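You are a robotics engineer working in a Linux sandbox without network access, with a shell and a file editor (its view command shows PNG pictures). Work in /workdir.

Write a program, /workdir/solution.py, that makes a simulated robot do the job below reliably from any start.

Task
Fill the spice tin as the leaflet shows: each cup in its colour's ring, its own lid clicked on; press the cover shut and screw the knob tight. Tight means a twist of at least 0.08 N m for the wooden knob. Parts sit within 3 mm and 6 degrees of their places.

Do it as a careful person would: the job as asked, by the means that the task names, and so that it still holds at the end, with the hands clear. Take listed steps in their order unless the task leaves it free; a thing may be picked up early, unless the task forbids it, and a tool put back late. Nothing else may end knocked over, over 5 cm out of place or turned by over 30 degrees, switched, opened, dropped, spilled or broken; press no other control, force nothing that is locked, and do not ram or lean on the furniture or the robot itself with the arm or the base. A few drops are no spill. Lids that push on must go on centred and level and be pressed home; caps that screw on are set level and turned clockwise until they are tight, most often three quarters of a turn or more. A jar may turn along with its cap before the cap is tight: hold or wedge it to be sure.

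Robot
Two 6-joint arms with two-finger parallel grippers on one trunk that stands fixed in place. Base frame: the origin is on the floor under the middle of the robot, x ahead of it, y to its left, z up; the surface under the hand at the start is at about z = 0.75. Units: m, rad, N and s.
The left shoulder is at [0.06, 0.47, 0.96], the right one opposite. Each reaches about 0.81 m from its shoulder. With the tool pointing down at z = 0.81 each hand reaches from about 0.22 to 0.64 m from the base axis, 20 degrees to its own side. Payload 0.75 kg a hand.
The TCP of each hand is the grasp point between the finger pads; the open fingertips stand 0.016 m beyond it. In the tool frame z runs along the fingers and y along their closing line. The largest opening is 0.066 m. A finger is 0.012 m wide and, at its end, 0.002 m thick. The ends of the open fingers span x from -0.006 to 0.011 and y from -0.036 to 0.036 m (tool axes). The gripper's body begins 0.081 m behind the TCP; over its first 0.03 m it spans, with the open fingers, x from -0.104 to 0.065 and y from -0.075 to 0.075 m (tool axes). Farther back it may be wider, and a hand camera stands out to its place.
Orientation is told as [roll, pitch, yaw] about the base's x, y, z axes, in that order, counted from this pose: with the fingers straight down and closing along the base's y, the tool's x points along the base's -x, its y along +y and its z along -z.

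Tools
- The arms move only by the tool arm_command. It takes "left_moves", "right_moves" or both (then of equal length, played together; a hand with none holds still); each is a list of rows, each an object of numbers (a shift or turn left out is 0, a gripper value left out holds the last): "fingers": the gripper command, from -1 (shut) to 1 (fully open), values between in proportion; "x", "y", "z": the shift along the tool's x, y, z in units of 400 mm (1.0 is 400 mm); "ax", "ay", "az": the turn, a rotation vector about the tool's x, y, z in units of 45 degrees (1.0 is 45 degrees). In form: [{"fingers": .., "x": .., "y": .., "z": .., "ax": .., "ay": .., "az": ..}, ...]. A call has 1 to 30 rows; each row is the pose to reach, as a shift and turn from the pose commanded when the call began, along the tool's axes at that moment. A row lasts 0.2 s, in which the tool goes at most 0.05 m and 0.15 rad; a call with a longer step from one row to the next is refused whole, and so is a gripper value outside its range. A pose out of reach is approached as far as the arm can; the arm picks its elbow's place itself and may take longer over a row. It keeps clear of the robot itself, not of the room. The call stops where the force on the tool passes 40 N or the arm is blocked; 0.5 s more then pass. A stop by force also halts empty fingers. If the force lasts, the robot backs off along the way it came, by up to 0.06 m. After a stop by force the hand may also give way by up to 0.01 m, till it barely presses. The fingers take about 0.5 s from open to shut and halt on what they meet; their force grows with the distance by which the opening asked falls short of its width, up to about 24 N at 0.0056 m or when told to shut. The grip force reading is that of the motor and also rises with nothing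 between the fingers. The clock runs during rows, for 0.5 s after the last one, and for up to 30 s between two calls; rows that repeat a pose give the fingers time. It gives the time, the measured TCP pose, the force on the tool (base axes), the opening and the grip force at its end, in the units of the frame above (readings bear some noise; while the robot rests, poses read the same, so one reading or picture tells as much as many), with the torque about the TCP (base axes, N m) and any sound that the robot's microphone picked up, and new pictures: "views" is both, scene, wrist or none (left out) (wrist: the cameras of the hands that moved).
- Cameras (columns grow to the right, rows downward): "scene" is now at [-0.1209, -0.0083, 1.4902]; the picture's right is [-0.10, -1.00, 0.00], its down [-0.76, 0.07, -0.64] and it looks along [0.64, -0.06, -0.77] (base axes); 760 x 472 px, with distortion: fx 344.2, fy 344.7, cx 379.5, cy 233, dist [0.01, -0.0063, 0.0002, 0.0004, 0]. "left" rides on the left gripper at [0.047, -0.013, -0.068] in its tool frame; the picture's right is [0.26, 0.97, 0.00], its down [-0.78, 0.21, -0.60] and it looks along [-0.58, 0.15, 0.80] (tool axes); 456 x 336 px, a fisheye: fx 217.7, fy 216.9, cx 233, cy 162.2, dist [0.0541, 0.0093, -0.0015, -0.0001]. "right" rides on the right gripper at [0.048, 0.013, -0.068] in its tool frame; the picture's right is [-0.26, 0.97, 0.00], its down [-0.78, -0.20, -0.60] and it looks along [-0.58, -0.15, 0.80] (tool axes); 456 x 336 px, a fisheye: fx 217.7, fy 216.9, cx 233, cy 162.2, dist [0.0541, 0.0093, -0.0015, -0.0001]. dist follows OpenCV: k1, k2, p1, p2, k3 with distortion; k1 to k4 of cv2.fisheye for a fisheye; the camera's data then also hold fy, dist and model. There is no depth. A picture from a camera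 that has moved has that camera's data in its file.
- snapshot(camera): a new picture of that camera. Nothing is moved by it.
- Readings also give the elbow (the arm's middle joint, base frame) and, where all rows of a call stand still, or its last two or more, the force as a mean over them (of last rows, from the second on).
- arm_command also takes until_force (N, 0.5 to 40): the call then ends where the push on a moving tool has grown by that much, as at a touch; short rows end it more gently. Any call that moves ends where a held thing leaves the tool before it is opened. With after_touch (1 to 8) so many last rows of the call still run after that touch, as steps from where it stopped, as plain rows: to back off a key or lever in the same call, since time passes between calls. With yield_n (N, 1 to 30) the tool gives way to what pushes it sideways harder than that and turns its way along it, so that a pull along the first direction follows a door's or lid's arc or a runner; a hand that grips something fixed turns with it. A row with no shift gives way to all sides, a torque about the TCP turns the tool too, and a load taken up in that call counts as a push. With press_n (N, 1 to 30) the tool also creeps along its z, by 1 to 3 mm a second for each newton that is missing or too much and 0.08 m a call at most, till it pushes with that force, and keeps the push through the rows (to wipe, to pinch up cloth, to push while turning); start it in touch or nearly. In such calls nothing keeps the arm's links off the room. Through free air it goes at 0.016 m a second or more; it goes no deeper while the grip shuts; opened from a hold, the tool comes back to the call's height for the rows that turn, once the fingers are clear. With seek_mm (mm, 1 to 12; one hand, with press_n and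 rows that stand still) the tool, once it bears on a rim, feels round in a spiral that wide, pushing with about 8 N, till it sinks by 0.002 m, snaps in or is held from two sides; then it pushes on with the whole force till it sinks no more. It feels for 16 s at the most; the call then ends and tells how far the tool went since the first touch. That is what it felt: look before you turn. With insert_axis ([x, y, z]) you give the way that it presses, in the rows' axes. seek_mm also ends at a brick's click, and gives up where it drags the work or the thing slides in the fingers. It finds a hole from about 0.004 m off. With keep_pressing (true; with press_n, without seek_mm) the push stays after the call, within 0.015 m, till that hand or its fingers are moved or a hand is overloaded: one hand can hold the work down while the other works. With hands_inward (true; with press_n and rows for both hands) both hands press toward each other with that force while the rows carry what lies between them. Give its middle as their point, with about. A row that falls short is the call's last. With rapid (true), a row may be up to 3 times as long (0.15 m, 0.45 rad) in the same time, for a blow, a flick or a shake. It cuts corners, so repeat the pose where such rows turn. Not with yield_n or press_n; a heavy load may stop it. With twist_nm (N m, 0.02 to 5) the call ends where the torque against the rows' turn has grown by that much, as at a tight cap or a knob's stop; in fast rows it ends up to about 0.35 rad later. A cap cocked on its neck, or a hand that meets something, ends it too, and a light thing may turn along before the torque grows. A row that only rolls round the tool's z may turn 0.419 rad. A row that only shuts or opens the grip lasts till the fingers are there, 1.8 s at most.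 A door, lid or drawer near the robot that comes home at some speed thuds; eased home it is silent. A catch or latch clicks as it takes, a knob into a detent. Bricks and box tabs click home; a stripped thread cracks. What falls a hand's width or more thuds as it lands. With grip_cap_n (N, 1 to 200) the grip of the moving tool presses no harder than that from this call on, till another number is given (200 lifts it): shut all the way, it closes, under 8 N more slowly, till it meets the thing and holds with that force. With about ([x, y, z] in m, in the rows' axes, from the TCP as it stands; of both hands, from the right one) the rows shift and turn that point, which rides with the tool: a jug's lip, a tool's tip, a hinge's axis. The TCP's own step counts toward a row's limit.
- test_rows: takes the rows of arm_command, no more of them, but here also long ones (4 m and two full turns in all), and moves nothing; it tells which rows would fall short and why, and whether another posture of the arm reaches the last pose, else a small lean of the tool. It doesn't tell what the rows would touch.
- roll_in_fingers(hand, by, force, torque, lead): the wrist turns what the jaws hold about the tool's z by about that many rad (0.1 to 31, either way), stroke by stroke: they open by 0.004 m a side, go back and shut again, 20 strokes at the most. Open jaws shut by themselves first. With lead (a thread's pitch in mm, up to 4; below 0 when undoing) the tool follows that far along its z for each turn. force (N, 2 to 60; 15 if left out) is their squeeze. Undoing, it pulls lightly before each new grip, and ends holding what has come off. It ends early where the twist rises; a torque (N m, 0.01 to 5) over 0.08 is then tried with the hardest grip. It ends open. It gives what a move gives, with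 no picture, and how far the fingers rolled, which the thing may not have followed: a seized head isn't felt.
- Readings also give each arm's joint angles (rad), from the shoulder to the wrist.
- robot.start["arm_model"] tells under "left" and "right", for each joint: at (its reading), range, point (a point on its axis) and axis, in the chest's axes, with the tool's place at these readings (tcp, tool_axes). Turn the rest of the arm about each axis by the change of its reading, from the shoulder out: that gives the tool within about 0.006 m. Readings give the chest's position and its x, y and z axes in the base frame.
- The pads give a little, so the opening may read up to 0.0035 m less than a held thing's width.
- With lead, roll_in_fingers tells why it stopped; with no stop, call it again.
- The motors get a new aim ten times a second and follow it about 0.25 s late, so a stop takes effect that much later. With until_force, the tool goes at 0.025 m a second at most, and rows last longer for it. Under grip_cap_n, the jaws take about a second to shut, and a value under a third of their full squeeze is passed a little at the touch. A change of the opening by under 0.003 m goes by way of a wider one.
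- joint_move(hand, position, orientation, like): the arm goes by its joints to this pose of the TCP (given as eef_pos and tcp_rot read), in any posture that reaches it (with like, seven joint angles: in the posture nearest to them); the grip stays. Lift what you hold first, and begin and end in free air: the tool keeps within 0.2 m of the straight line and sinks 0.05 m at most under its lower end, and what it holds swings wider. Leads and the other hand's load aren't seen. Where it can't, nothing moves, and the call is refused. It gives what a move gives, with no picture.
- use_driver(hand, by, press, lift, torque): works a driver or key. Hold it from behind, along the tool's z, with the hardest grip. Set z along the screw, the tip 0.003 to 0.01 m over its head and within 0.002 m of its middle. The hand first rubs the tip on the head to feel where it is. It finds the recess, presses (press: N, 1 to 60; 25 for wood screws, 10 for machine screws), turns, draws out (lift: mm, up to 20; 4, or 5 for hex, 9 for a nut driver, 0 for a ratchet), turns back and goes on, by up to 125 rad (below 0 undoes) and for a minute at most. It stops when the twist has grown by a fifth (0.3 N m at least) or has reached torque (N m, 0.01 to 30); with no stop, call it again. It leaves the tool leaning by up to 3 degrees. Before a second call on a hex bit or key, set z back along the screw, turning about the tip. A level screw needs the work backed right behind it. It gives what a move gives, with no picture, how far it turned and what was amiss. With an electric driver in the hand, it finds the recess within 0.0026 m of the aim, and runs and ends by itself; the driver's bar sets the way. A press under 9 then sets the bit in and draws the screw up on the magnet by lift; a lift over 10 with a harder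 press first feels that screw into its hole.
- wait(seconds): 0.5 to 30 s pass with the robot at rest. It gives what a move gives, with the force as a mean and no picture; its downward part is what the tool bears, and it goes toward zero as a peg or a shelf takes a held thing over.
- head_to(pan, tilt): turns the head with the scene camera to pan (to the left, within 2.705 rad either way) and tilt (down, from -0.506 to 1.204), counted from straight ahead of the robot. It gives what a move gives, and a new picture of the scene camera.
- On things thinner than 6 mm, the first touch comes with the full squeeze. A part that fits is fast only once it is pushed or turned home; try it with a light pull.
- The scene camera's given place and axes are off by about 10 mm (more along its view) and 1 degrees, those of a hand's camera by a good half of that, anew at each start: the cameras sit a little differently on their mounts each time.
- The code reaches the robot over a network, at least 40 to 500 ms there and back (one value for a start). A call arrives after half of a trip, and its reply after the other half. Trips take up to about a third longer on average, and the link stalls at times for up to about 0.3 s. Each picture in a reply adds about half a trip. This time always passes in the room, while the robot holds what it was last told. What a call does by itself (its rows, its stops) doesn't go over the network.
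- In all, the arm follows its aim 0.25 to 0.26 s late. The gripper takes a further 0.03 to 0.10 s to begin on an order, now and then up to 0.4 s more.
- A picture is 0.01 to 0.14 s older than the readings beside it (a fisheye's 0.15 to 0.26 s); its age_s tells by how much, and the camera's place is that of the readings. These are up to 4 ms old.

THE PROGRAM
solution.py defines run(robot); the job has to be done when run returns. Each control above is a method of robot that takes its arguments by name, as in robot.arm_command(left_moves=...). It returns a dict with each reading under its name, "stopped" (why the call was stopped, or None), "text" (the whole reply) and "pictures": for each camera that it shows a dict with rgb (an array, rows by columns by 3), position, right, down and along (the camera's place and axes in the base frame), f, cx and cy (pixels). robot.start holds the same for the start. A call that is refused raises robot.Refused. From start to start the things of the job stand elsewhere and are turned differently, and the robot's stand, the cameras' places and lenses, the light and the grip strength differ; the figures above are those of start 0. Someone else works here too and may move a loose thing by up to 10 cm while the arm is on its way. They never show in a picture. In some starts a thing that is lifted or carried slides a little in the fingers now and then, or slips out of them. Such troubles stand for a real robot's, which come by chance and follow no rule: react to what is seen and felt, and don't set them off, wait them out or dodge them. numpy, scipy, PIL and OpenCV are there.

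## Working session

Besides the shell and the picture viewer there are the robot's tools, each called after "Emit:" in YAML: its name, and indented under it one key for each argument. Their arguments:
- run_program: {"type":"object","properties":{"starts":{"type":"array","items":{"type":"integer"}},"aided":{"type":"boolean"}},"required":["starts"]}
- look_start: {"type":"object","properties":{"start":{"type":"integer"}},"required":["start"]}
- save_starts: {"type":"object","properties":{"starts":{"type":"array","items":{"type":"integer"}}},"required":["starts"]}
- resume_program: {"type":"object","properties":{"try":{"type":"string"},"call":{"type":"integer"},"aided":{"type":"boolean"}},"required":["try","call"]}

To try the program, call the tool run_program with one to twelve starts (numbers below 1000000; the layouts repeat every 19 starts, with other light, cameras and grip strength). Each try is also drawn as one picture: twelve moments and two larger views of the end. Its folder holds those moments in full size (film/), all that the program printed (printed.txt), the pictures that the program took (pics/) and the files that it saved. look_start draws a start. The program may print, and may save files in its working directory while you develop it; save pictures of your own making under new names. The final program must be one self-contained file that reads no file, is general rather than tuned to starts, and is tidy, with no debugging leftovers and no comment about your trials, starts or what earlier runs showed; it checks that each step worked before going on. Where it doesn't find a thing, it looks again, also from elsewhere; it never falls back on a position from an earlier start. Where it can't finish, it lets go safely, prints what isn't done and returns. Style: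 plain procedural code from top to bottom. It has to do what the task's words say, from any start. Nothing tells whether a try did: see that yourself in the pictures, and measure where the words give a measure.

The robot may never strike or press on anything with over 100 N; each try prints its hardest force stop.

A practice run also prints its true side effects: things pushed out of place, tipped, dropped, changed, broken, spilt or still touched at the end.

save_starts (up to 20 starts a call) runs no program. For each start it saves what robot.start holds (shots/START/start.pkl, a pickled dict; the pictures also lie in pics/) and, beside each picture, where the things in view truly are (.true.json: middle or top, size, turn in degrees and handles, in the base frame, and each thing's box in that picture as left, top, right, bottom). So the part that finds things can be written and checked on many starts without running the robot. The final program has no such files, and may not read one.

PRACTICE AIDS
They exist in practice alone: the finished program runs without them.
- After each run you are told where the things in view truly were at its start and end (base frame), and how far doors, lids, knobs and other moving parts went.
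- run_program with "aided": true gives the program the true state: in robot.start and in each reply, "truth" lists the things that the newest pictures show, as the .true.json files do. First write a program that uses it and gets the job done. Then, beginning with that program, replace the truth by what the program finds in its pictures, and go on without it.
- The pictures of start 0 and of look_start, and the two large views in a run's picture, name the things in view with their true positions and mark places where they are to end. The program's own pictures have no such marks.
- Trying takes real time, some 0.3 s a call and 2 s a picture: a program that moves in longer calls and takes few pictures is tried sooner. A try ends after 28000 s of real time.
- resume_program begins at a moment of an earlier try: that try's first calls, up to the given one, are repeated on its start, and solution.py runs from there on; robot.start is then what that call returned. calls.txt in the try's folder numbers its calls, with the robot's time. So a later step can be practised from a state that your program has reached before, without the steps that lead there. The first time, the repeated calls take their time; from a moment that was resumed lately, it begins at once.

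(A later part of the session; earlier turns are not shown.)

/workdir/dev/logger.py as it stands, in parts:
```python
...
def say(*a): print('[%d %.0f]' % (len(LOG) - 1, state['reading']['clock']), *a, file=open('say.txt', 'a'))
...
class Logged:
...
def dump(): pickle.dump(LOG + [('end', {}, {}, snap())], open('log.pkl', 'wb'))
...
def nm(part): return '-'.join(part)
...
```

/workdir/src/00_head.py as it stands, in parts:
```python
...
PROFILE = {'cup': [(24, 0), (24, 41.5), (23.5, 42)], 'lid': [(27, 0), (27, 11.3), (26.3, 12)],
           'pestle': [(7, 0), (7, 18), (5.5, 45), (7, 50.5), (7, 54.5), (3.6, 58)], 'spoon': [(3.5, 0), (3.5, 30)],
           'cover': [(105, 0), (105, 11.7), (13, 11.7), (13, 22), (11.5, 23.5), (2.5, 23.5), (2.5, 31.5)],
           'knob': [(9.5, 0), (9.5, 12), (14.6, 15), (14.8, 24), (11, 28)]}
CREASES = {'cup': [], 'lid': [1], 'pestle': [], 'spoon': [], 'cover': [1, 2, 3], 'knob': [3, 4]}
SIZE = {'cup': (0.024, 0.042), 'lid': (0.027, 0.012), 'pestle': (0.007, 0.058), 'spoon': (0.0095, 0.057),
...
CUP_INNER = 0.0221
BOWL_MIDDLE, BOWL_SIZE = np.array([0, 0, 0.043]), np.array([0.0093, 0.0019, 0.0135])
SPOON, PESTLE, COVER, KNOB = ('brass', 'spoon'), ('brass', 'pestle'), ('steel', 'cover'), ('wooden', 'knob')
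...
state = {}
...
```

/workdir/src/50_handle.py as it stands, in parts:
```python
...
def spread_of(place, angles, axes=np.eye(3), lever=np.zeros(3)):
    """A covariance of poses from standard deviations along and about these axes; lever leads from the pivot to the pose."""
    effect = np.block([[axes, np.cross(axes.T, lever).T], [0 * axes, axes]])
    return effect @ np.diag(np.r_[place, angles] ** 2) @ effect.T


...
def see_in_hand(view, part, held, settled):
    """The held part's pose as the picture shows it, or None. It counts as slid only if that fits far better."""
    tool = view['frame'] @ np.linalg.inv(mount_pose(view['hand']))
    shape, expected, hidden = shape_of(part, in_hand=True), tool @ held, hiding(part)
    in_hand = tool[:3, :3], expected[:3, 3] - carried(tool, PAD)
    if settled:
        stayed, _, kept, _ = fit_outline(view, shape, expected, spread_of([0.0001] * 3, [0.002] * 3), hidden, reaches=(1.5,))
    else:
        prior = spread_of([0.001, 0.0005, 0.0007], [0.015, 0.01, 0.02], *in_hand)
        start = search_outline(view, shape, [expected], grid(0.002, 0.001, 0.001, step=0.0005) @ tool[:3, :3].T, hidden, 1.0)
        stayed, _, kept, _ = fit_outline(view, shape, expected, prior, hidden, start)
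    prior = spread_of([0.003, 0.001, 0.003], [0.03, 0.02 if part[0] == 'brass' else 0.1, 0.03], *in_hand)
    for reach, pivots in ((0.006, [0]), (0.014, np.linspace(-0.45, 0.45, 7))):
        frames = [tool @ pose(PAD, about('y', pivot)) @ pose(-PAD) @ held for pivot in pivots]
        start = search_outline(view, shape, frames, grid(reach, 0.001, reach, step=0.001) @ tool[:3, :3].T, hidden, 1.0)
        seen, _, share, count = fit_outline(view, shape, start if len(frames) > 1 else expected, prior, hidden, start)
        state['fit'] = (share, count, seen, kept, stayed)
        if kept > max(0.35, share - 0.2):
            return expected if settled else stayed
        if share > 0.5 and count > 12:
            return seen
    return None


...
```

```bash
cd /workdir && cp -r src dev/src_v3 && python - <<'E'
import re
p='src/00_head.py'; s=open(p).read()
s=s.replace("'pestle': [(7, 0), (7, 18), (5.5, 45), (7, 50.5), (7, 54.5), (3.6, 58)], 'spoon': [(3.5, 0), (3.5, 30)],","'pestle': [(6.7, 0), (6.7, 21), (5.55, 43.5), (7, 55), (4, 58)], 'spoon': [(3.6, 0), (3.6, 30)],")
s=s.replace("'pestle': [], 'spoon'","'pestle': [3, 4], 'spoon'")
s=s.replace("np.array([0, 0, 0.043]), np.array([0.0093, 0.0019, 0.0135])","np.array([0, 0, 0.042]), np.array([0.0103, 0.002, 0.0142])")
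open(p,'w').write(s)
p='src/50_handle.py'; s=open(p).read()
s=s.replace("prior = spread_of([0.001, 0.0005, 0.0007], [0.015, 0.01, 0.02], *in_hand)","prior = spread_of([0.001, 0.0005, 0.0007], [0.03, 0.01, 0.02], *in_hand)")
open(p,'w').write(s)
E
cat > dev/full.py <<'E'
job = run
_pip = put_in_place
def put_in_place(part):
    if part[1] == 'lid' and (part[0], 'cup') not in state['placed']: return
    try: _pip(part)
    except Setback as e: say('SKIPPED', nm(part), e)
def run(robot):
    try:
        job(Logged(robot))
    except Exception:
        import traceback; say('CRASH', traceback.format_exc()); raise
    finally:
        dump()
E
dev/build.sh full; cat dev/core.py
```

```text
1710 solution.py
import sys, glob, pickle, json; sys.path.insert(0,'/workdir/dev')
for _f in sorted(glob.glob('/workdir/src/*.py')): exec(compile(open(_f).read(),_f,'exec'))
from view import sheet
np.set_printoptions(precision=4, suppress=True, linewidth=170)
def overlay(view, items, z=2, crop=None):
    im=cv2.resize(view['image'].astype(np.uint8),None,fx=z,fy=z,interpolation=cv2.INTER_CUBIC)
    for pts,col in items:
        for u in project(view,pts): 
            x,y=((u+.5)*z-.5).round().astype(int)
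            if 0<=x<im.shape[1]-1 and 0<=y<im.shape[0]-1: im[y:y+2,x:x+2]=col
    if crop is not None:
        c=((project(view,np.array(crop[0],float))+.5)*z).astype(int); r=crop[1]
        im=cv2.copyMakeBorder(im,r,r,r,r,cv2.BORDER_CONSTANT); c=np.clip(c,0,np.array(im.shape[1::-1])-2*r); im=im[c[1]:c[1]+2*r,c[0]:c[0]+2*r]
    return im
```

Emit:
run_program:
  starts: [39,41]
  aided: true

```text
start 39: the program ran to its end; ended at 908 s after 505 calls; force stops 4, the hardest at 53 N; side effects: none; picture: runs/029_start39/film.png
truly, at the start (base frame, m): green spice cup middle [0.31, 0.261, 0.779], turned -139.0 degrees; brown spice cup middle [0.435, 0.419, 0.777], turned 111.0 degrees; yellow spice cup middle [0.39, 0.16, 0.779], turned -90.0 degrees; red spice cup middle [0.23, 0.16, 0.779], turned -90.0 degrees; blue spice cup middle [0.39, 0.34, 0.779], turned -90.0 degrees; orange spice cup middle [0.307, 0.189, 0.779], turned -90.0 degrees; black spice cup middle [0.39, 0.25, 0.779], turned -90.0 degrees; brass spice spoon middle [0.47, 0.34, 0.786], turned -90.0 degrees; brass pestle middle [0.47, 0.16, 0.787], turned -90.0 degrees; green cup lid middle [0.23, -0.23, 0.764], turned -90.0 degrees; brown cup lid middle [0.23, 0.25, 0.764], turned -90.0 degrees; yellow cup lid middle [0.23, -0.39, 0.764], turned -90.0 degrees; red cup lid middle [0.23, -0.31, 0.764], turned -90.0 degrees; blue cup lid middle [0.288, 0.39, 0.764], turned 75.0 degrees; orange cup lid middle [0.23, -0.15, 0.764], turned -90.0 degrees; black cup lid middle [0.457, 0.222, 0.764], turned 8.0 degrees
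truly, at the end (base frame, m): green spice cup middle [0.345, -0.072, 0.783], turned -140.0 degrees; brown spice cup middle [0.4, -0.04, 0.783], turned -5.0 degrees; yellow spice cup middle [0.402, 0.024, 0.783], turned 165.0 degrees; red spice cup middle [0.347, 0.056, 0.783], turned 165.0 degrees; orange spice cup middle [0.289, -0.039, 0.783], turned 119.0 degrees; black spice cup middle [0.345, -0.008, 0.783], turned 2.0 degrees; brass spice spoon middle [0.302, -0.082, 0.79], turned -91.0 degrees; brass pestle middle [0.303, 0.066, 0.791], turned -99.0 degrees; green cup lid middle [0.345, -0.072, 0.804], turned 0.0 degrees; brown cup lid middle [0.4, -0.04, 0.804], turned 37.0 degrees; yellow cup lid middle [0.23, -0.39, 0.764], turned -90.0 degrees; red cup lid middle [0.347, 0.056, 0.804], turned -151.0 degrees; blue cup lid middle [0.29, 0.025, 0.804], turned 149.0 degrees; orange cup lid middle [0.23, -0.15, 0.764], turned -90.0 degrees; black cup lid middle [0.457, 0.222, 0.764], turned 8.0 degrees; tin cover middle [0.335, -0.157, 0.813], turned -137.0 degrees
black lid: no hand can reach it
black lid: no hand can reach it
black lid: no hand can reach it
black lid: no hand can reach it
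black lid: no hand can reach it
black lid: no hand can reach it
black lid: no hand can reach it
black lid: no hand can reach it
black lid: no hand can reach it
black lid: no hand can reach it
yellow lid: it is not where it was
yellow lid: it is not to be found
yellow lid: it is not to be found
yellow lid: it is not to be found
yellow lid: it is not to be found
yellow lid: it is not to be found
yellow lid: it is not to be found
yellow lid: it is not to be found
yellow lid: it is not to be found
yellow lid: it is not to be found
orange lid: no hand can reach it
orange lid: no hand can reach it
orange lid: no hand can reach it
orange lid: no hand can reach it
orange lid: no hand can reach it
orange lid: no hand can reach it
orange lid: no hand can reach it
orange lid: no hand can reach it
orange lid: no hand can reach it
orange lid: no hand can reach it
wooden knob: its thread does not take
wooden knob: it is not where it was
wooden knob: it is not to be found
wooden knob: it is not to be found
wooden knob: it is not to be found
wooden knob: it is not to be found
wooden knob: it is not to be found
wooden knob: it is not to be found
wooden knob: it is not to be found
wooden knob: it is not to be found
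The tin is filled, shut and screwed tight.

start 41: the program ran to its end; ended at 1029 s after 522 calls; force stops 1, the hardest at 41 N; side effects: none; picture: runs/029_start41/film.png
truly, at the start (base frame, m): green spice cup middle [0.366, 0.422, 0.776], turned -52.0 degrees; brown spice cup middle [0.482, 0.257, 0.779], turned 29.0 degrees; yellow spice cup middle [0.49, 0.16, 0.779], turned -90.0 degrees; red spice cup middle [0.33, 0.16, 0.779], turned -90.0 degrees; blue spice cup middle [0.327, 0.293, 0.779], turned -169.0 degrees; orange spice cup middle [0.403, 0.21, 0.779], turned 165.0 degrees; black spice cup middle [0.531, 0.421, 0.777], turned 4.0 degrees; brass spice spoon middle [0.57, 0.34, 0.786], turned -90.0 degrees; brass pestle middle [0.57, 0.16, 0.787], turned -90.0 degrees; green cup lid middle [0.421, -0.184, 0.764], turned -149.0 degrees; brown cup lid middle [0.612, 0.407, 0.761], turned 100.0 degrees; yellow cup lid middle [0.309, -0.383, 0.764], turned 100.0 degrees; red cup lid middle [0.33, -0.31, 0.764], turned -90.0 degrees; blue cup lid middle [0.41, 0.34, 0.764], turned -90.0 degrees; orange cup lid middle [0.323, -0.185, 0.764], turned -175.0 degrees; black cup lid middle [0.57, 0.25, 0.764], turned -90.0 degrees
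truly, at the end (base frame, m): green spice cup middle [0.439, -0.071, 0.783], turned 133.0 degrees; brown spice cup middle [0.495, -0.039, 0.783], turned 52.0 degrees; yellow spice cup middle [0.496, 0.023, 0.783], turned 0.0 degrees; red spice cup middle [0.439, 0.055, 0.783], turned -53.0 degrees; blue spice cup middle [0.384, 0.025, 0.783], turned -177.0 degrees; orange spice cup middle [0.384, -0.039, 0.783], turned 22.0 degrees; black spice cup middle [0.439, -0.007, 0.783], turned 3.0 degrees; brass pestle middle [0.397, 0.065, 0.791], turned 68.0 degrees; green cup lid middle [0.439, -0.071, 0.804], turned -13.0 degrees; brown cup lid middle [0.495, -0.039, 0.804], turned 41.0 degrees; yellow cup lid middle [0.496, 0.023, 0.804], turned -169.0 degrees; red cup lid middle [0.33, -0.31, 0.764], turned -90.0 degrees; blue cup lid middle [0.384, 0.025, 0.804], turned -127.0 degrees; orange cup lid middle [0.323, -0.185, 0.764], turned -175.0 degrees; black cup lid middle [0.57, 0.25, 0.764], turned -90.0 degrees; tin cover middle [0.44, -0.008, 0.833], turned 94.0 degrees
black cup: it does not sit in its place
black cup: it is not to be found
black cup: it is not to be found
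black cup: it is not to be found
black cup: it is not to be found
black cup: it is not to be found
black cup: it is not to be found
black cup: it is not to be found
black cup: it is not to be found
black cup: it is not to be found
red lid: no hand can reach it
red lid: no hand can reach it
red lid: no hand can reach it
red lid: no hand can reach it
red lid: no hand can reach it
red lid: no hand can reach it
red lid: no hand can reach it
red lid: no hand can reach it
red lid: no hand can reach it
red lid: no hand can reach it
orange lid: it is not where it was
orange lid: it is not to be found
orange lid: it is not to be found
orange lid: it is not to be found
orange lid: it is not to be found
orange lid: it is not to be found
orange lid: it is not to be found
orange lid: it is not to be found
orange lid: it is not to be found
orange lid: it is not to be found
wooden knob: the fingers did not get hold of it
wooden knob: it is not to be found
wooden knob: it is not to be found
wooden knob: it is not to be found
wooden knob: it is not to be found
wooden knob: it is not to be found
wooden knob: it is not to be found
wooden knob: it is not to be found
wooden knob: it is not to be found
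wooden knob: it is not to be found
The tin is filled, shut and screwed tight.
```

```bash
cd /workdir; grep -v "    tin\|   travel" runs/029_start39/say.txt | grep -v "not to be found\|no hand can" | uniq -f2 | cut -c1-220 | awk 'NR<=140'
```

```text
[32 66]  MAP brass-pestle 0.49 [121. 167.] | brass-spoon 0.44 [122. 347.] | black-cup 0.36 [ 41. 260.] | yellow-cup 0.44 [ 41. 172.] | brown-cup 0.24 [ 94. 432.] | red-cup 0.33 [-119.  173.] | green-cup 0.30 [-39. 272.] 
[32 66] ADVANCE brass-pestle
[32 66]  PLAN brass-pestle {'cost': 1.43, 'hand': 'left', 'lean': 0.0, 'take_cost': 0.01, 'take_yaw': -0.92, 'leave_yaw': -1.05, 'stopover': None}
[34 88]   locate brass-pestle True 0.76 55 col 0.56 moved [ 0.2  1.3 -0.2] tilt [-0.  -0.6] vs truth [ 0.5 -3.8 -0. ] 0
[39 94]   grasped brass-pestle tool [472.6 153.4 821.8] F [-1.83, 1.65, 0.28] T [0.06, 0.08, 0.09] gap 13.2
[41 96]    in hand brass-pestle KEPT 0.71/0.63 46 slid [ -1.8   0.1   0.9   3.8 -24.2   0.3] near [-0.4 -0.4  0.3  7.4 -4.5 -0.1] gap 13.2
[41 96]    held seat [162.1  95.4  76.4] tilt [3.4 8.5]
[43 99]    in hand brass-pestle KEPT 0.75/0.64 49 slid [ -1.2   0.7   0.5  -8.1 -15.5   0.1] gap 13.2
[43 99]    held seat [ 2.1 -0.4 75.6] tilt [0.6 3.7]
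[45 101]    in hand brass-pestle KEPT 0.68/0.57 34 slid [ 0.9 -0.3 -0.9  2.2  1.8 -0. ] gap 13.2
[45 101]    held seat [-0.1  0.5 23. ] tilt [-0.   4.4]
[46 102]   hover brass-pestle [ 0.  -0.4 20.7]
[48 105]   lowered brass-pestle entry [-1.5  0.7 11.5] snapped False tool [307.9  58.  826.6] F [0.1, 0.1, 6.6] T [0.16, 0.08, 0.06] gap 13.2
[52 108]  SEATED brass-pestle 0.56 39 seat [-0.   0.3  0. ] tilt [-1.  -0.9] snapped False
[52 108] ADVANCE brass-spoon
[52 108]  PLAN brass-spoon {'cost': 1.49, 'hand': 'left', 'lean': 0.4, 'take_cost': 0.35, 'take_yaw': 0.0, 'leave_yaw': 0.0, 'stopover': None}
[54 114]   locate brass-spoon True 0.71 25 col 0.67 moved [-0.3  1.9  0.1] tilt [ 1.1 -0.2] vs truth [ 1.  -3.2  0.7] 0
[61 122]   grasped brass-spoon tool [471.7 339.9 819.2] F [4.48, -0.14, -0.89] T [-0.05, -0.07, -0.02] gap 3.2
[63 123]    in hand brass-spoon KEPT 0.91/0.91 30 slid [ -2.2  -2.6   0.8  42.6  -8.5 -13.5] near [-1.9 -2.7  0.1 50.1 -7.5 -6.4] gap 3.2
[63 123]    held seat [-421.2  160.    73.8] tilt [-6.6 49.1]
[65 128]    in hand brass-spoon KEPT 0.61/0.64 20 slid [-0.   0.1  0.5 -1.2 -0.  -1.5] gap 3.2
[65 128]    held seat [-1.5  3.3 72.5] tilt [ 2.6 -0.9]
[67 130]    in hand brass-spoon KEPT 0.52/0.39 17 slid [ 0.1 -0.8  0.3 12.9 -1.6 -2.6] gap 3.2
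[67 130]    held seat [-0.1  4.  23.4] tilt [ 0.6 -2.6]
[69 131]    in hand brass-spoon KEPT 0.51/0.52 18 slid [ 1.9 -0.1  0.2 -6.8  9.4 -0.6] gap 3.2
[69 131]    held seat [-1.3 -0.  20.3] tilt [5.8 2.7]
[70 133]   hover brass-spoon [ 0.1 -0.2 21.1]
[72 138]   FEEL brass-spoon entry [-0.  -1.  15.6] then [-0.6 -0.8 11.4] False tool [305.4 -82.6 833.6] F [5.2, -6.6, -3.0] T [0.0, 0.02, -0.06] gap 3.2
[73 140]   lowered brass-spoon entry [-0.  -1.  15.6] snapped False tool [305.4 -82.2 823.6] F [-2.6, 6.8, 6.3] T [0.09, -0.11, -0.02] gap 3.2
[77 143]  SEATED brass-spoon 0.71 24 seat [-0.6 -1.  -0. ] tilt [-0.7 -0.7] snapped False
[77 143] ADVANCE black-cup
[77 143]  PLAN black-cup {'cost': 0.09, 'hand': 'left', 'lean': 0.0, 'take_cost': 0.0, 'take_yaw': -0.52, 'leave_yaw': 1.18, 'stopover': None}
[79 147]   locate black-cup True 0.73 81 col 0.30 moved [ 0.6  0.3 -2.7] tilt [ 1.4 -6. ] vs truth [ 1.4 -2.4 -2.6] 0
[83 153]   grasped black-cup tool [393.6 247.  798.2] F [-1.04, 0.21, 3.34] T [-0.13, -0.06, -0.04] gap 46.8
[85 154]    in hand black-cup KEPT 0.88/0.87 69 slid [ 0.1  0.3 -1.4  0.  -1.4 -0.2] near [ 0.1  0.3 -1.2  0.7 -0.2 -0.4] gap 46.8
[85 154]    held seat [ 40.4 260.8  76.3] tilt [ 0.3 -3.8]
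[87 161]    in hand black-cup KEPT 0.66/0.67 54 slid [-0.5  0.1  2.6  2.6 -9.3 -0. ] gap 46.8
[87 161]    held seat [ 2.6  0.2 76.2] tilt [-5.3  1.2]
[89 162]    in hand black-cup KEPT 0.54/0.66 42 slid [ -0.1  -0.5   1.9  -5.1 -19.    0.2] gap 46.8
[89 162]    held seat [-0.2 -2.1 21.6] tilt [ 0.1 -5.1]
[93 166]   hover black-cup [ 0.5  0.2 21.8]
[96 170]    in hand black-cup NEW 0.75/0.47 39 slid [ 0.8 -1.1  0.7 17.  15.4  0.4] gap 46.8
[96 170]    held seat [ 0.6 -0.4 -1. ] tilt [-9.5 22.2]
[96 170]   lowered black-cup entry [-0.1  1.  11.5] snapped False tool [350.9 -11.2 803.4] F [-1.0, 1.6, 5.4] T [0.14, 0.09, -0.07] gap 46.8
[100 174]  SEATED black-cup 0.56 48 seat [ 0.2 -2.  -0.1] tilt [ 0.6 -1.1] snapped False
[100 174] ADVANCE yellow-cup
[100 174]  PLAN yellow-cup {'cost': 0.34, 'hand': 'left', 'lean': 0.0, 'take_cost': 0.0, 'take_yaw': -0.79, 'leave_yaw': -2.62, 'stopover': None}
[102 180]   locate yellow-cup True 0.78 86 col 0.53 moved [ 1.9 -2.  -2.4] tilt [  1.9 -16.2] vs truth [ 2.3 -3.  -2.3] 0
[106 186]   grasped yellow-cup tool [394.7 155.3 798.8] F [5.07, -4.88, -0.52] T [-0.01, 0.05, 0.03] gap 45.4
[108 188]    in hand yellow-cup KEPT 0.72/0.76 56 slid [ -0.3  -0.   -1.4   9.5 -10.9   0.2] near [-0.4 -0.1 -0.4 12.7 -6.5 -0.1] gap 45.4
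[108 188]    held seat [-15.5 138.9  74.2] tilt [12.2 -7. ]
[110 193]    in hand yellow-cup KEPT 0.77/0.59 61 slid [ 0.5  0.2 -1.4 -5.5  0.6 -0. ] gap 45.4
[110 193]    held seat [ 1.2  2.1 76.2] tilt [-4.5  4. ]
[112 194]    in hand yellow-cup NEW 0.81/0.54 62 slid [ 0.4 -0.5 -1.7  9.2 -2.   0. ] gap 45.4
[112 194]    held seat [ 0.8 -0.9 26.9] tilt [ 4.4 -5.3]
[116 199]   hover yellow-cup [ 0.2 -0.7 20.7]
[119 202]    in hand yellow-cup KEPT 0.83/0.81 43 slid [ -1.    0.3   0.6  -4.4 -17.6   0. ] gap 45.4
[119 202]    held seat [-0.9  0.2 -0.1] tilt [ 2.5 -3.1]
[119 202]   lowered yellow-cup entry [-0.7  0.5 11.2] snapped False tool [403.2  17.9 802.3] F [-7.3, 10.1, 5.2] T [0.03, 0.05, -0.01] gap 45.4
[123 205]  SEATED yellow-cup 0.76 64 seat [-0.8 -0.1 -0.2] tilt [-1.1 -1.1] snapped False
[123 205] ADVANCE brown-cup
[123 205]  PLAN brown-cup {'cost': 0.7, 'hand': 'left', 'lean': 0.3, 'take_cost': 0.26, 'take_yaw': 1.18, 'leave_yaw': -0.79, 'stopover': None}
[126 216]   locate brown-cup True 0.73 80 col 0.50 moved [-6.6 -6.4  0.5] tilt [  2.9 254. ] vs truth [ 2.1 -1.  -4.9] 18
[129 220]   grasped brown-cup tool [436.2 422.7 795.3] F [0.2, 1.22, 3.97] T [-0.08, -0.05, -0.03] gap 46.2
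[131 222]    in hand brown-cup NEW 0.67/0.42 51 slid [  0.9   0.9  -2.4 -10.   -8.9   2.8] near [  0.6   1.3  -1.1 -27.6   0.7   3.6] gap 46.2
[131 222]    held seat [ 24.3 456.4  82.4] tilt [ 12.4 244.9]
[133 227]    in hand brown-cup KEPT 0.72/0.64 56 slid [ 0.8 -0.6 -0.5  4.4 12.  -1.7] gap 46.2
[133 227]    held seat [ 2.8  2.1 76.8] tilt [-9.9 -1.2]
[135 229]    in hand brown-cup KEPT 0.65/0.46 51 slid [ 0.7 -0.9 -0.3  3.1 11.1 -1.4] gap 46.2
[135 229]    held seat [ 1.6 -0.2 23.1] tilt [ 2.1 -4.5]
[139 233]   hover brown-cup [ 1.  -0.  20.6]
[142 236]    in hand brown-cup NEW 0.58/0.26 32 slid [-1.1  0.1 -2.3  5.4 47.  -1.9] gap 46.2
[142 236]    held seat [ 3.4 -2.7 10.5] tilt [ 21.9 -15.7]
[144 238]    in hand brown-cup NEW 0.55/0.33 43 slid [ 3.6  0.1 -0.7 -2.6 37.1  0.8] gap 46.2
[144 238]    held seat [-4.2  4.7 31.3] tilt [ 65.7 -57.2]
[146 239]    in hand brown-cup KEPT 0.58/0.58 42 slid [ 0.2 -1.2 -4.5  1.6 -2.  -2.9] gap 46.2
[146 239]    held seat [-0.8 -0.4 21. ] tilt [ 5.9 -6.7]
[150 243]   hover brown-cup [-0.1  1.9 21.3]
[152 249]   FEEL brown-cup entry [-0.2  0.  15. ] then [-0.3  2.3  7.9] False tool [404.7 -43.5 810.5] F [3.7, -5.8, -3.4] T [-0.04, -0.06, -0.03] gap 46.2
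[154 250]    in hand brown-cup NEW 0.71/0.40 34 slid [ 1.4 -0.8  1.1 14.1 36.2 -6.4] gap 46.2
[154 250]    held seat [-0.2 -0.3  0.3] tilt [ 35.3 -15.8]
[154 250]   lowered brown-cup entry [-0.2  0.  15. ] snapped False tool [404.2 -44.8 804.6] F [0.2, 0.0, 8.4] T [0.16, 0.08, -0.09] gap 46.2
[158 254]  NOT SEATED brown-cup 0.48 37 seat [ 0.1 -1.2 -0. ] tilt [ 0.3 -2.3] snapped False
[161 257]  SEATED brown-cup 0.75 56 seat [-1.9 -0.6 -0.1] tilt [-2.1 -0.4] snapped False
[161 257] ADVANCE red-cup
[161 257]  PLAN red-cup {'cost': 1.01, 'hand': 'left', 'lean': 0.3, 'take_cost': 0.27, 'take_yaw': -2.62, 'leave_yaw': 1.83, 'stopover': None}
[164 266]   locate red-cup True 0.80 86 col 0.25 moved [ 0.4 -2.8 -0.1] tilt [-0.6  3. ] vs truth [ 0.8 -2.7  0. ] 0
[168 271]   grasped red-cup tool [231.6 157.5 802.3] F [-1.41, -0.06, 3.58] T [0.01, -0.16, 0.03] gap 46.8
[170 274]    in hand red-cup NEW 0.83/0.37 67 slid [ 3.1 -1.1 10.5 26.3 -6.7 -8.1] near [ 0.6 -1.3 -0.  29.1  0.5 -4.2] gap 47.0
[170 274]    held seat [-116.8  102.9   62.2] tilt [ 18.8 -12.8]
[173 286]    in hand red-cup KEPT 0.57/0.54 52 slid [ -0.3   1.1   2.9 -15.3 -24.3   4.7] gap 47.0
[173 286]    held seat [-2.4  0.6 75.2] tilt [ 5.9 -4.6]
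[175 288]    in hand red-cup KEPT 0.84/0.76 76 slid [ 0.1 -0.3  0.2 11.4  1.4 -3.4] gap 47.0
[175 288]    held seat [-1.4 -1.5 22.9] tilt [ 0.8 -1.2]
[179 292]   hover red-cup [-0.4  0.5 21.5]
[182 295]    in hand red-cup KEPT 0.77/0.83 50 slid [ 1.5 -0.1  1.5 11.2 36.2 -4.1] gap 47.0
[182 295]    held seat [-0.8 -0.1 -0.3] tilt [1.4 2.1]
[182 295]   lowered red-cup entry [-0.4 -0.5 13. ] snapped False tool [349.9  51.4 817.5] F [-4.8, 7.5, 5.6] T [0.06, 0.15, -0.02] gap 47.0
[186 299]  SEATED red-cup 0.72 56 seat [-0.2 -0.2 -0.2] tilt [-2.4  2.9] snapped False
[186 299] ADVANCE green-cup
[186 299]  PLAN green-cup {'cost': 1.1, 'hand': 'left', 'lean': 0.4, 'take_cost': 0.34, 'take_yaw': -1.96, 'leave_yaw': -1.96, 'stopover': None}
[189 312]   locate green-cup True 0.79 85 col 0.38 moved [ 1.2 -2.4 -0.9] tilt [-6.2  4.1] vs truth [ 1.9 -3.6 -0.8] 0
[194 319]   grasped green-cup tool [310.9 259.6 800.7] F [2.49, -1.64, -0.73] T [-0.01, -0.04, 0.06] gap 46.8
[196 320]    in hand green-cup KEPT 0.89/0.93 72 slid [-0.5 -0.2  1.4 12.2  5.5 -5.1] near [-0.3 -0.2  1.1 14.2  3.8 -2.1] gap 46.8
[196 320]    held seat [-40.8 335.   76.3] tilt [ 5.  -3.3]
[198 325]    in hand green-cup KEPT 0.86/0.90 70 slid [-0.2  0.1  0.5  2.1 -1.5 -0.9] gap 46.8
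[198 325]    held seat [ 4.5 -0.3 74.1] tilt [ 0.3 -2.4]
[200 327]    in hand green-cup NEW 0.66/0.39 53 slid [-0.4 -0.1  1.7  5.1  2.3 -2.2] gap 46.8
[200 327]    held seat [ 1.9 -2.8 19.9] tilt [-2.1 -6.9]
[202 328]    in hand green-cup KEPT 0.69/0.70 56 slid [ 0.1  0.2 -0.2 -2.9  1.9  1.1] gap 46.8
[202 328]    held seat [-1.6 -1.8 22.4] tilt [2.4 0.5]
[206 332]   hover green-cup [ 1.1 -1.5 22.8]
[209 335]    in hand green-cup NEW 0.80/0.24 39 slid [ 2.   0.1 -0.5 -2.3 50.5  1.3] gap 46.8
[209 335]    held seat [-3.6  0.6 -1.2] tilt [-13.9 -37.8]
[209 335]   lowered green-cup entry [-1.7  1.5 13.5] snapped False tool [346.5 -73.3 806.4] F [-5.5, 7.1, 3.0] T [-0.2, 0.05, 0.12] gap 46.8
[213 339]  SEATED green-cup 0.83 64 seat [-0.7 -0.7  0. ] tilt [-0.1 -1. ] snapped False
[213 339] ADVANCE blue-cup
[213 339]  PLAN blue-cup {'cost': 1.42, 'hand': 'left', 'lean': -0.1, 'take_cost': 0.27, 'take_yaw': -0.39, 'leave_yaw': -0.79, 'stopover': None}
[215 345]   locate blue-cup True 0.82 92 col 0.39 moved [ 0.5  3.8 -2.7] tilt [ 23.6 -51.6] vs truth [ 2.2 -2.  -2.6] 0
[219 350]   grasped blue-cup tool [396.4 333.9 799. ] F [-3.09, 2.01, 1.2] T [0.02, 0.0, 0.05] gap 46.8
[221 352]    in hand blue-cup KEPT 0.94/0.78 78 slid [ -1.2  -0.9  -1.2  36.  -34.9   5.1] near [-0.  -0.5 -1.4 23.8 -7.   0.8] gap 46.8
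[221 352]    held seat [ 91.7 315.2  74.4] tilt [ 30.9 -28.7]
[223 356]    in hand blue-cup NEW 0.84/0.62 70 slid [ -0.4  -0.1  -1.1   9.  -22.6   1.3] gap 46.8
[223 356]    held seat [ 0.5 -0.  77. ] tilt [-14.8  22.3]
[225 358]    in hand blue-cup KEPT 0.89/0.89 74 slid [-0.3 -0.2  0.2  3.7 -3.2  0.4] gap 46.8
[225 358]    held seat [ 0.8 -1.5 22.9] tilt [-2.9  5.7]
[229 362]   hover blue-cup [-0.1  0.7 21.1]
[232 365]    in hand blue-cup NEW 0.84/0.58 51 slid [-0.7 -0.1  0.6  0.  -3.6 -0.1] gap 46.6
[232 365]    held seat [ 1.3 -1.5 -0.4] tilt [-3.5  2.7]
[232 365]   lowered blue-cup entry [ 0.5 -1.2 14. ] snapped False tool [296.7  19.1 803.5] F [-3.4, 5.5, 5.7] T [-0.06, -0.13, 0.04] gap 46.6
[236 369]  SEATED blue-cup 0.80 71 seat [ 1.  -1.1 -0.1] tilt [ 2.2 -1.8] snapped False
[236 369] ADVANCE orange-cup
[236 369]  PLAN orange-cup {'cost': 1.32, 'hand': 'left', 'lean': 0.2, 'take_cost': 0.18, 'take_yaw': 0.39, 'leave_yaw': -2.23, 'stopover': None}
[238 374]   locate orange-cup True 0.76 82 col 0.35 moved [ 3.3 -1.1 -4.5] tilt [7.4 6.1] vs truth [ 3.  -2.2 -4.4] 0
[245 383]   grasped orange-cup tool [310.6 188.7 797.4] F [3.29, -4.37, -0.46] T [0.04, 0.1, -0.04] gap 46.8
[247 385]    in hand orange-cup KEPT 0.90/0.85 72 slid [-0.2  0.6 -2.7 -6.8 -8.6  1.3] near [-0.4  0.8 -2.  -9.8 -5.5  1. ] gap 46.8
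[247 385]    held seat [ 12.  229.3  76.3] tilt [ 11.2 -12. ]
[250 393]    in hand orange-cup KEPT 0.64/0.54 49 slid [  0.3  -0.8  -2.2  10.6 -11.4  -2.1] gap 46.8
[250 393]    held seat [ 1.8  1.6 76.2] tilt [-3.5  2. ]
[252 394]    in hand orange-cup NEW 0.73/0.48 56 slid [ 0.8 -0.1 -2.8 -4.3 -3.4  0.8] gap 46.8
```

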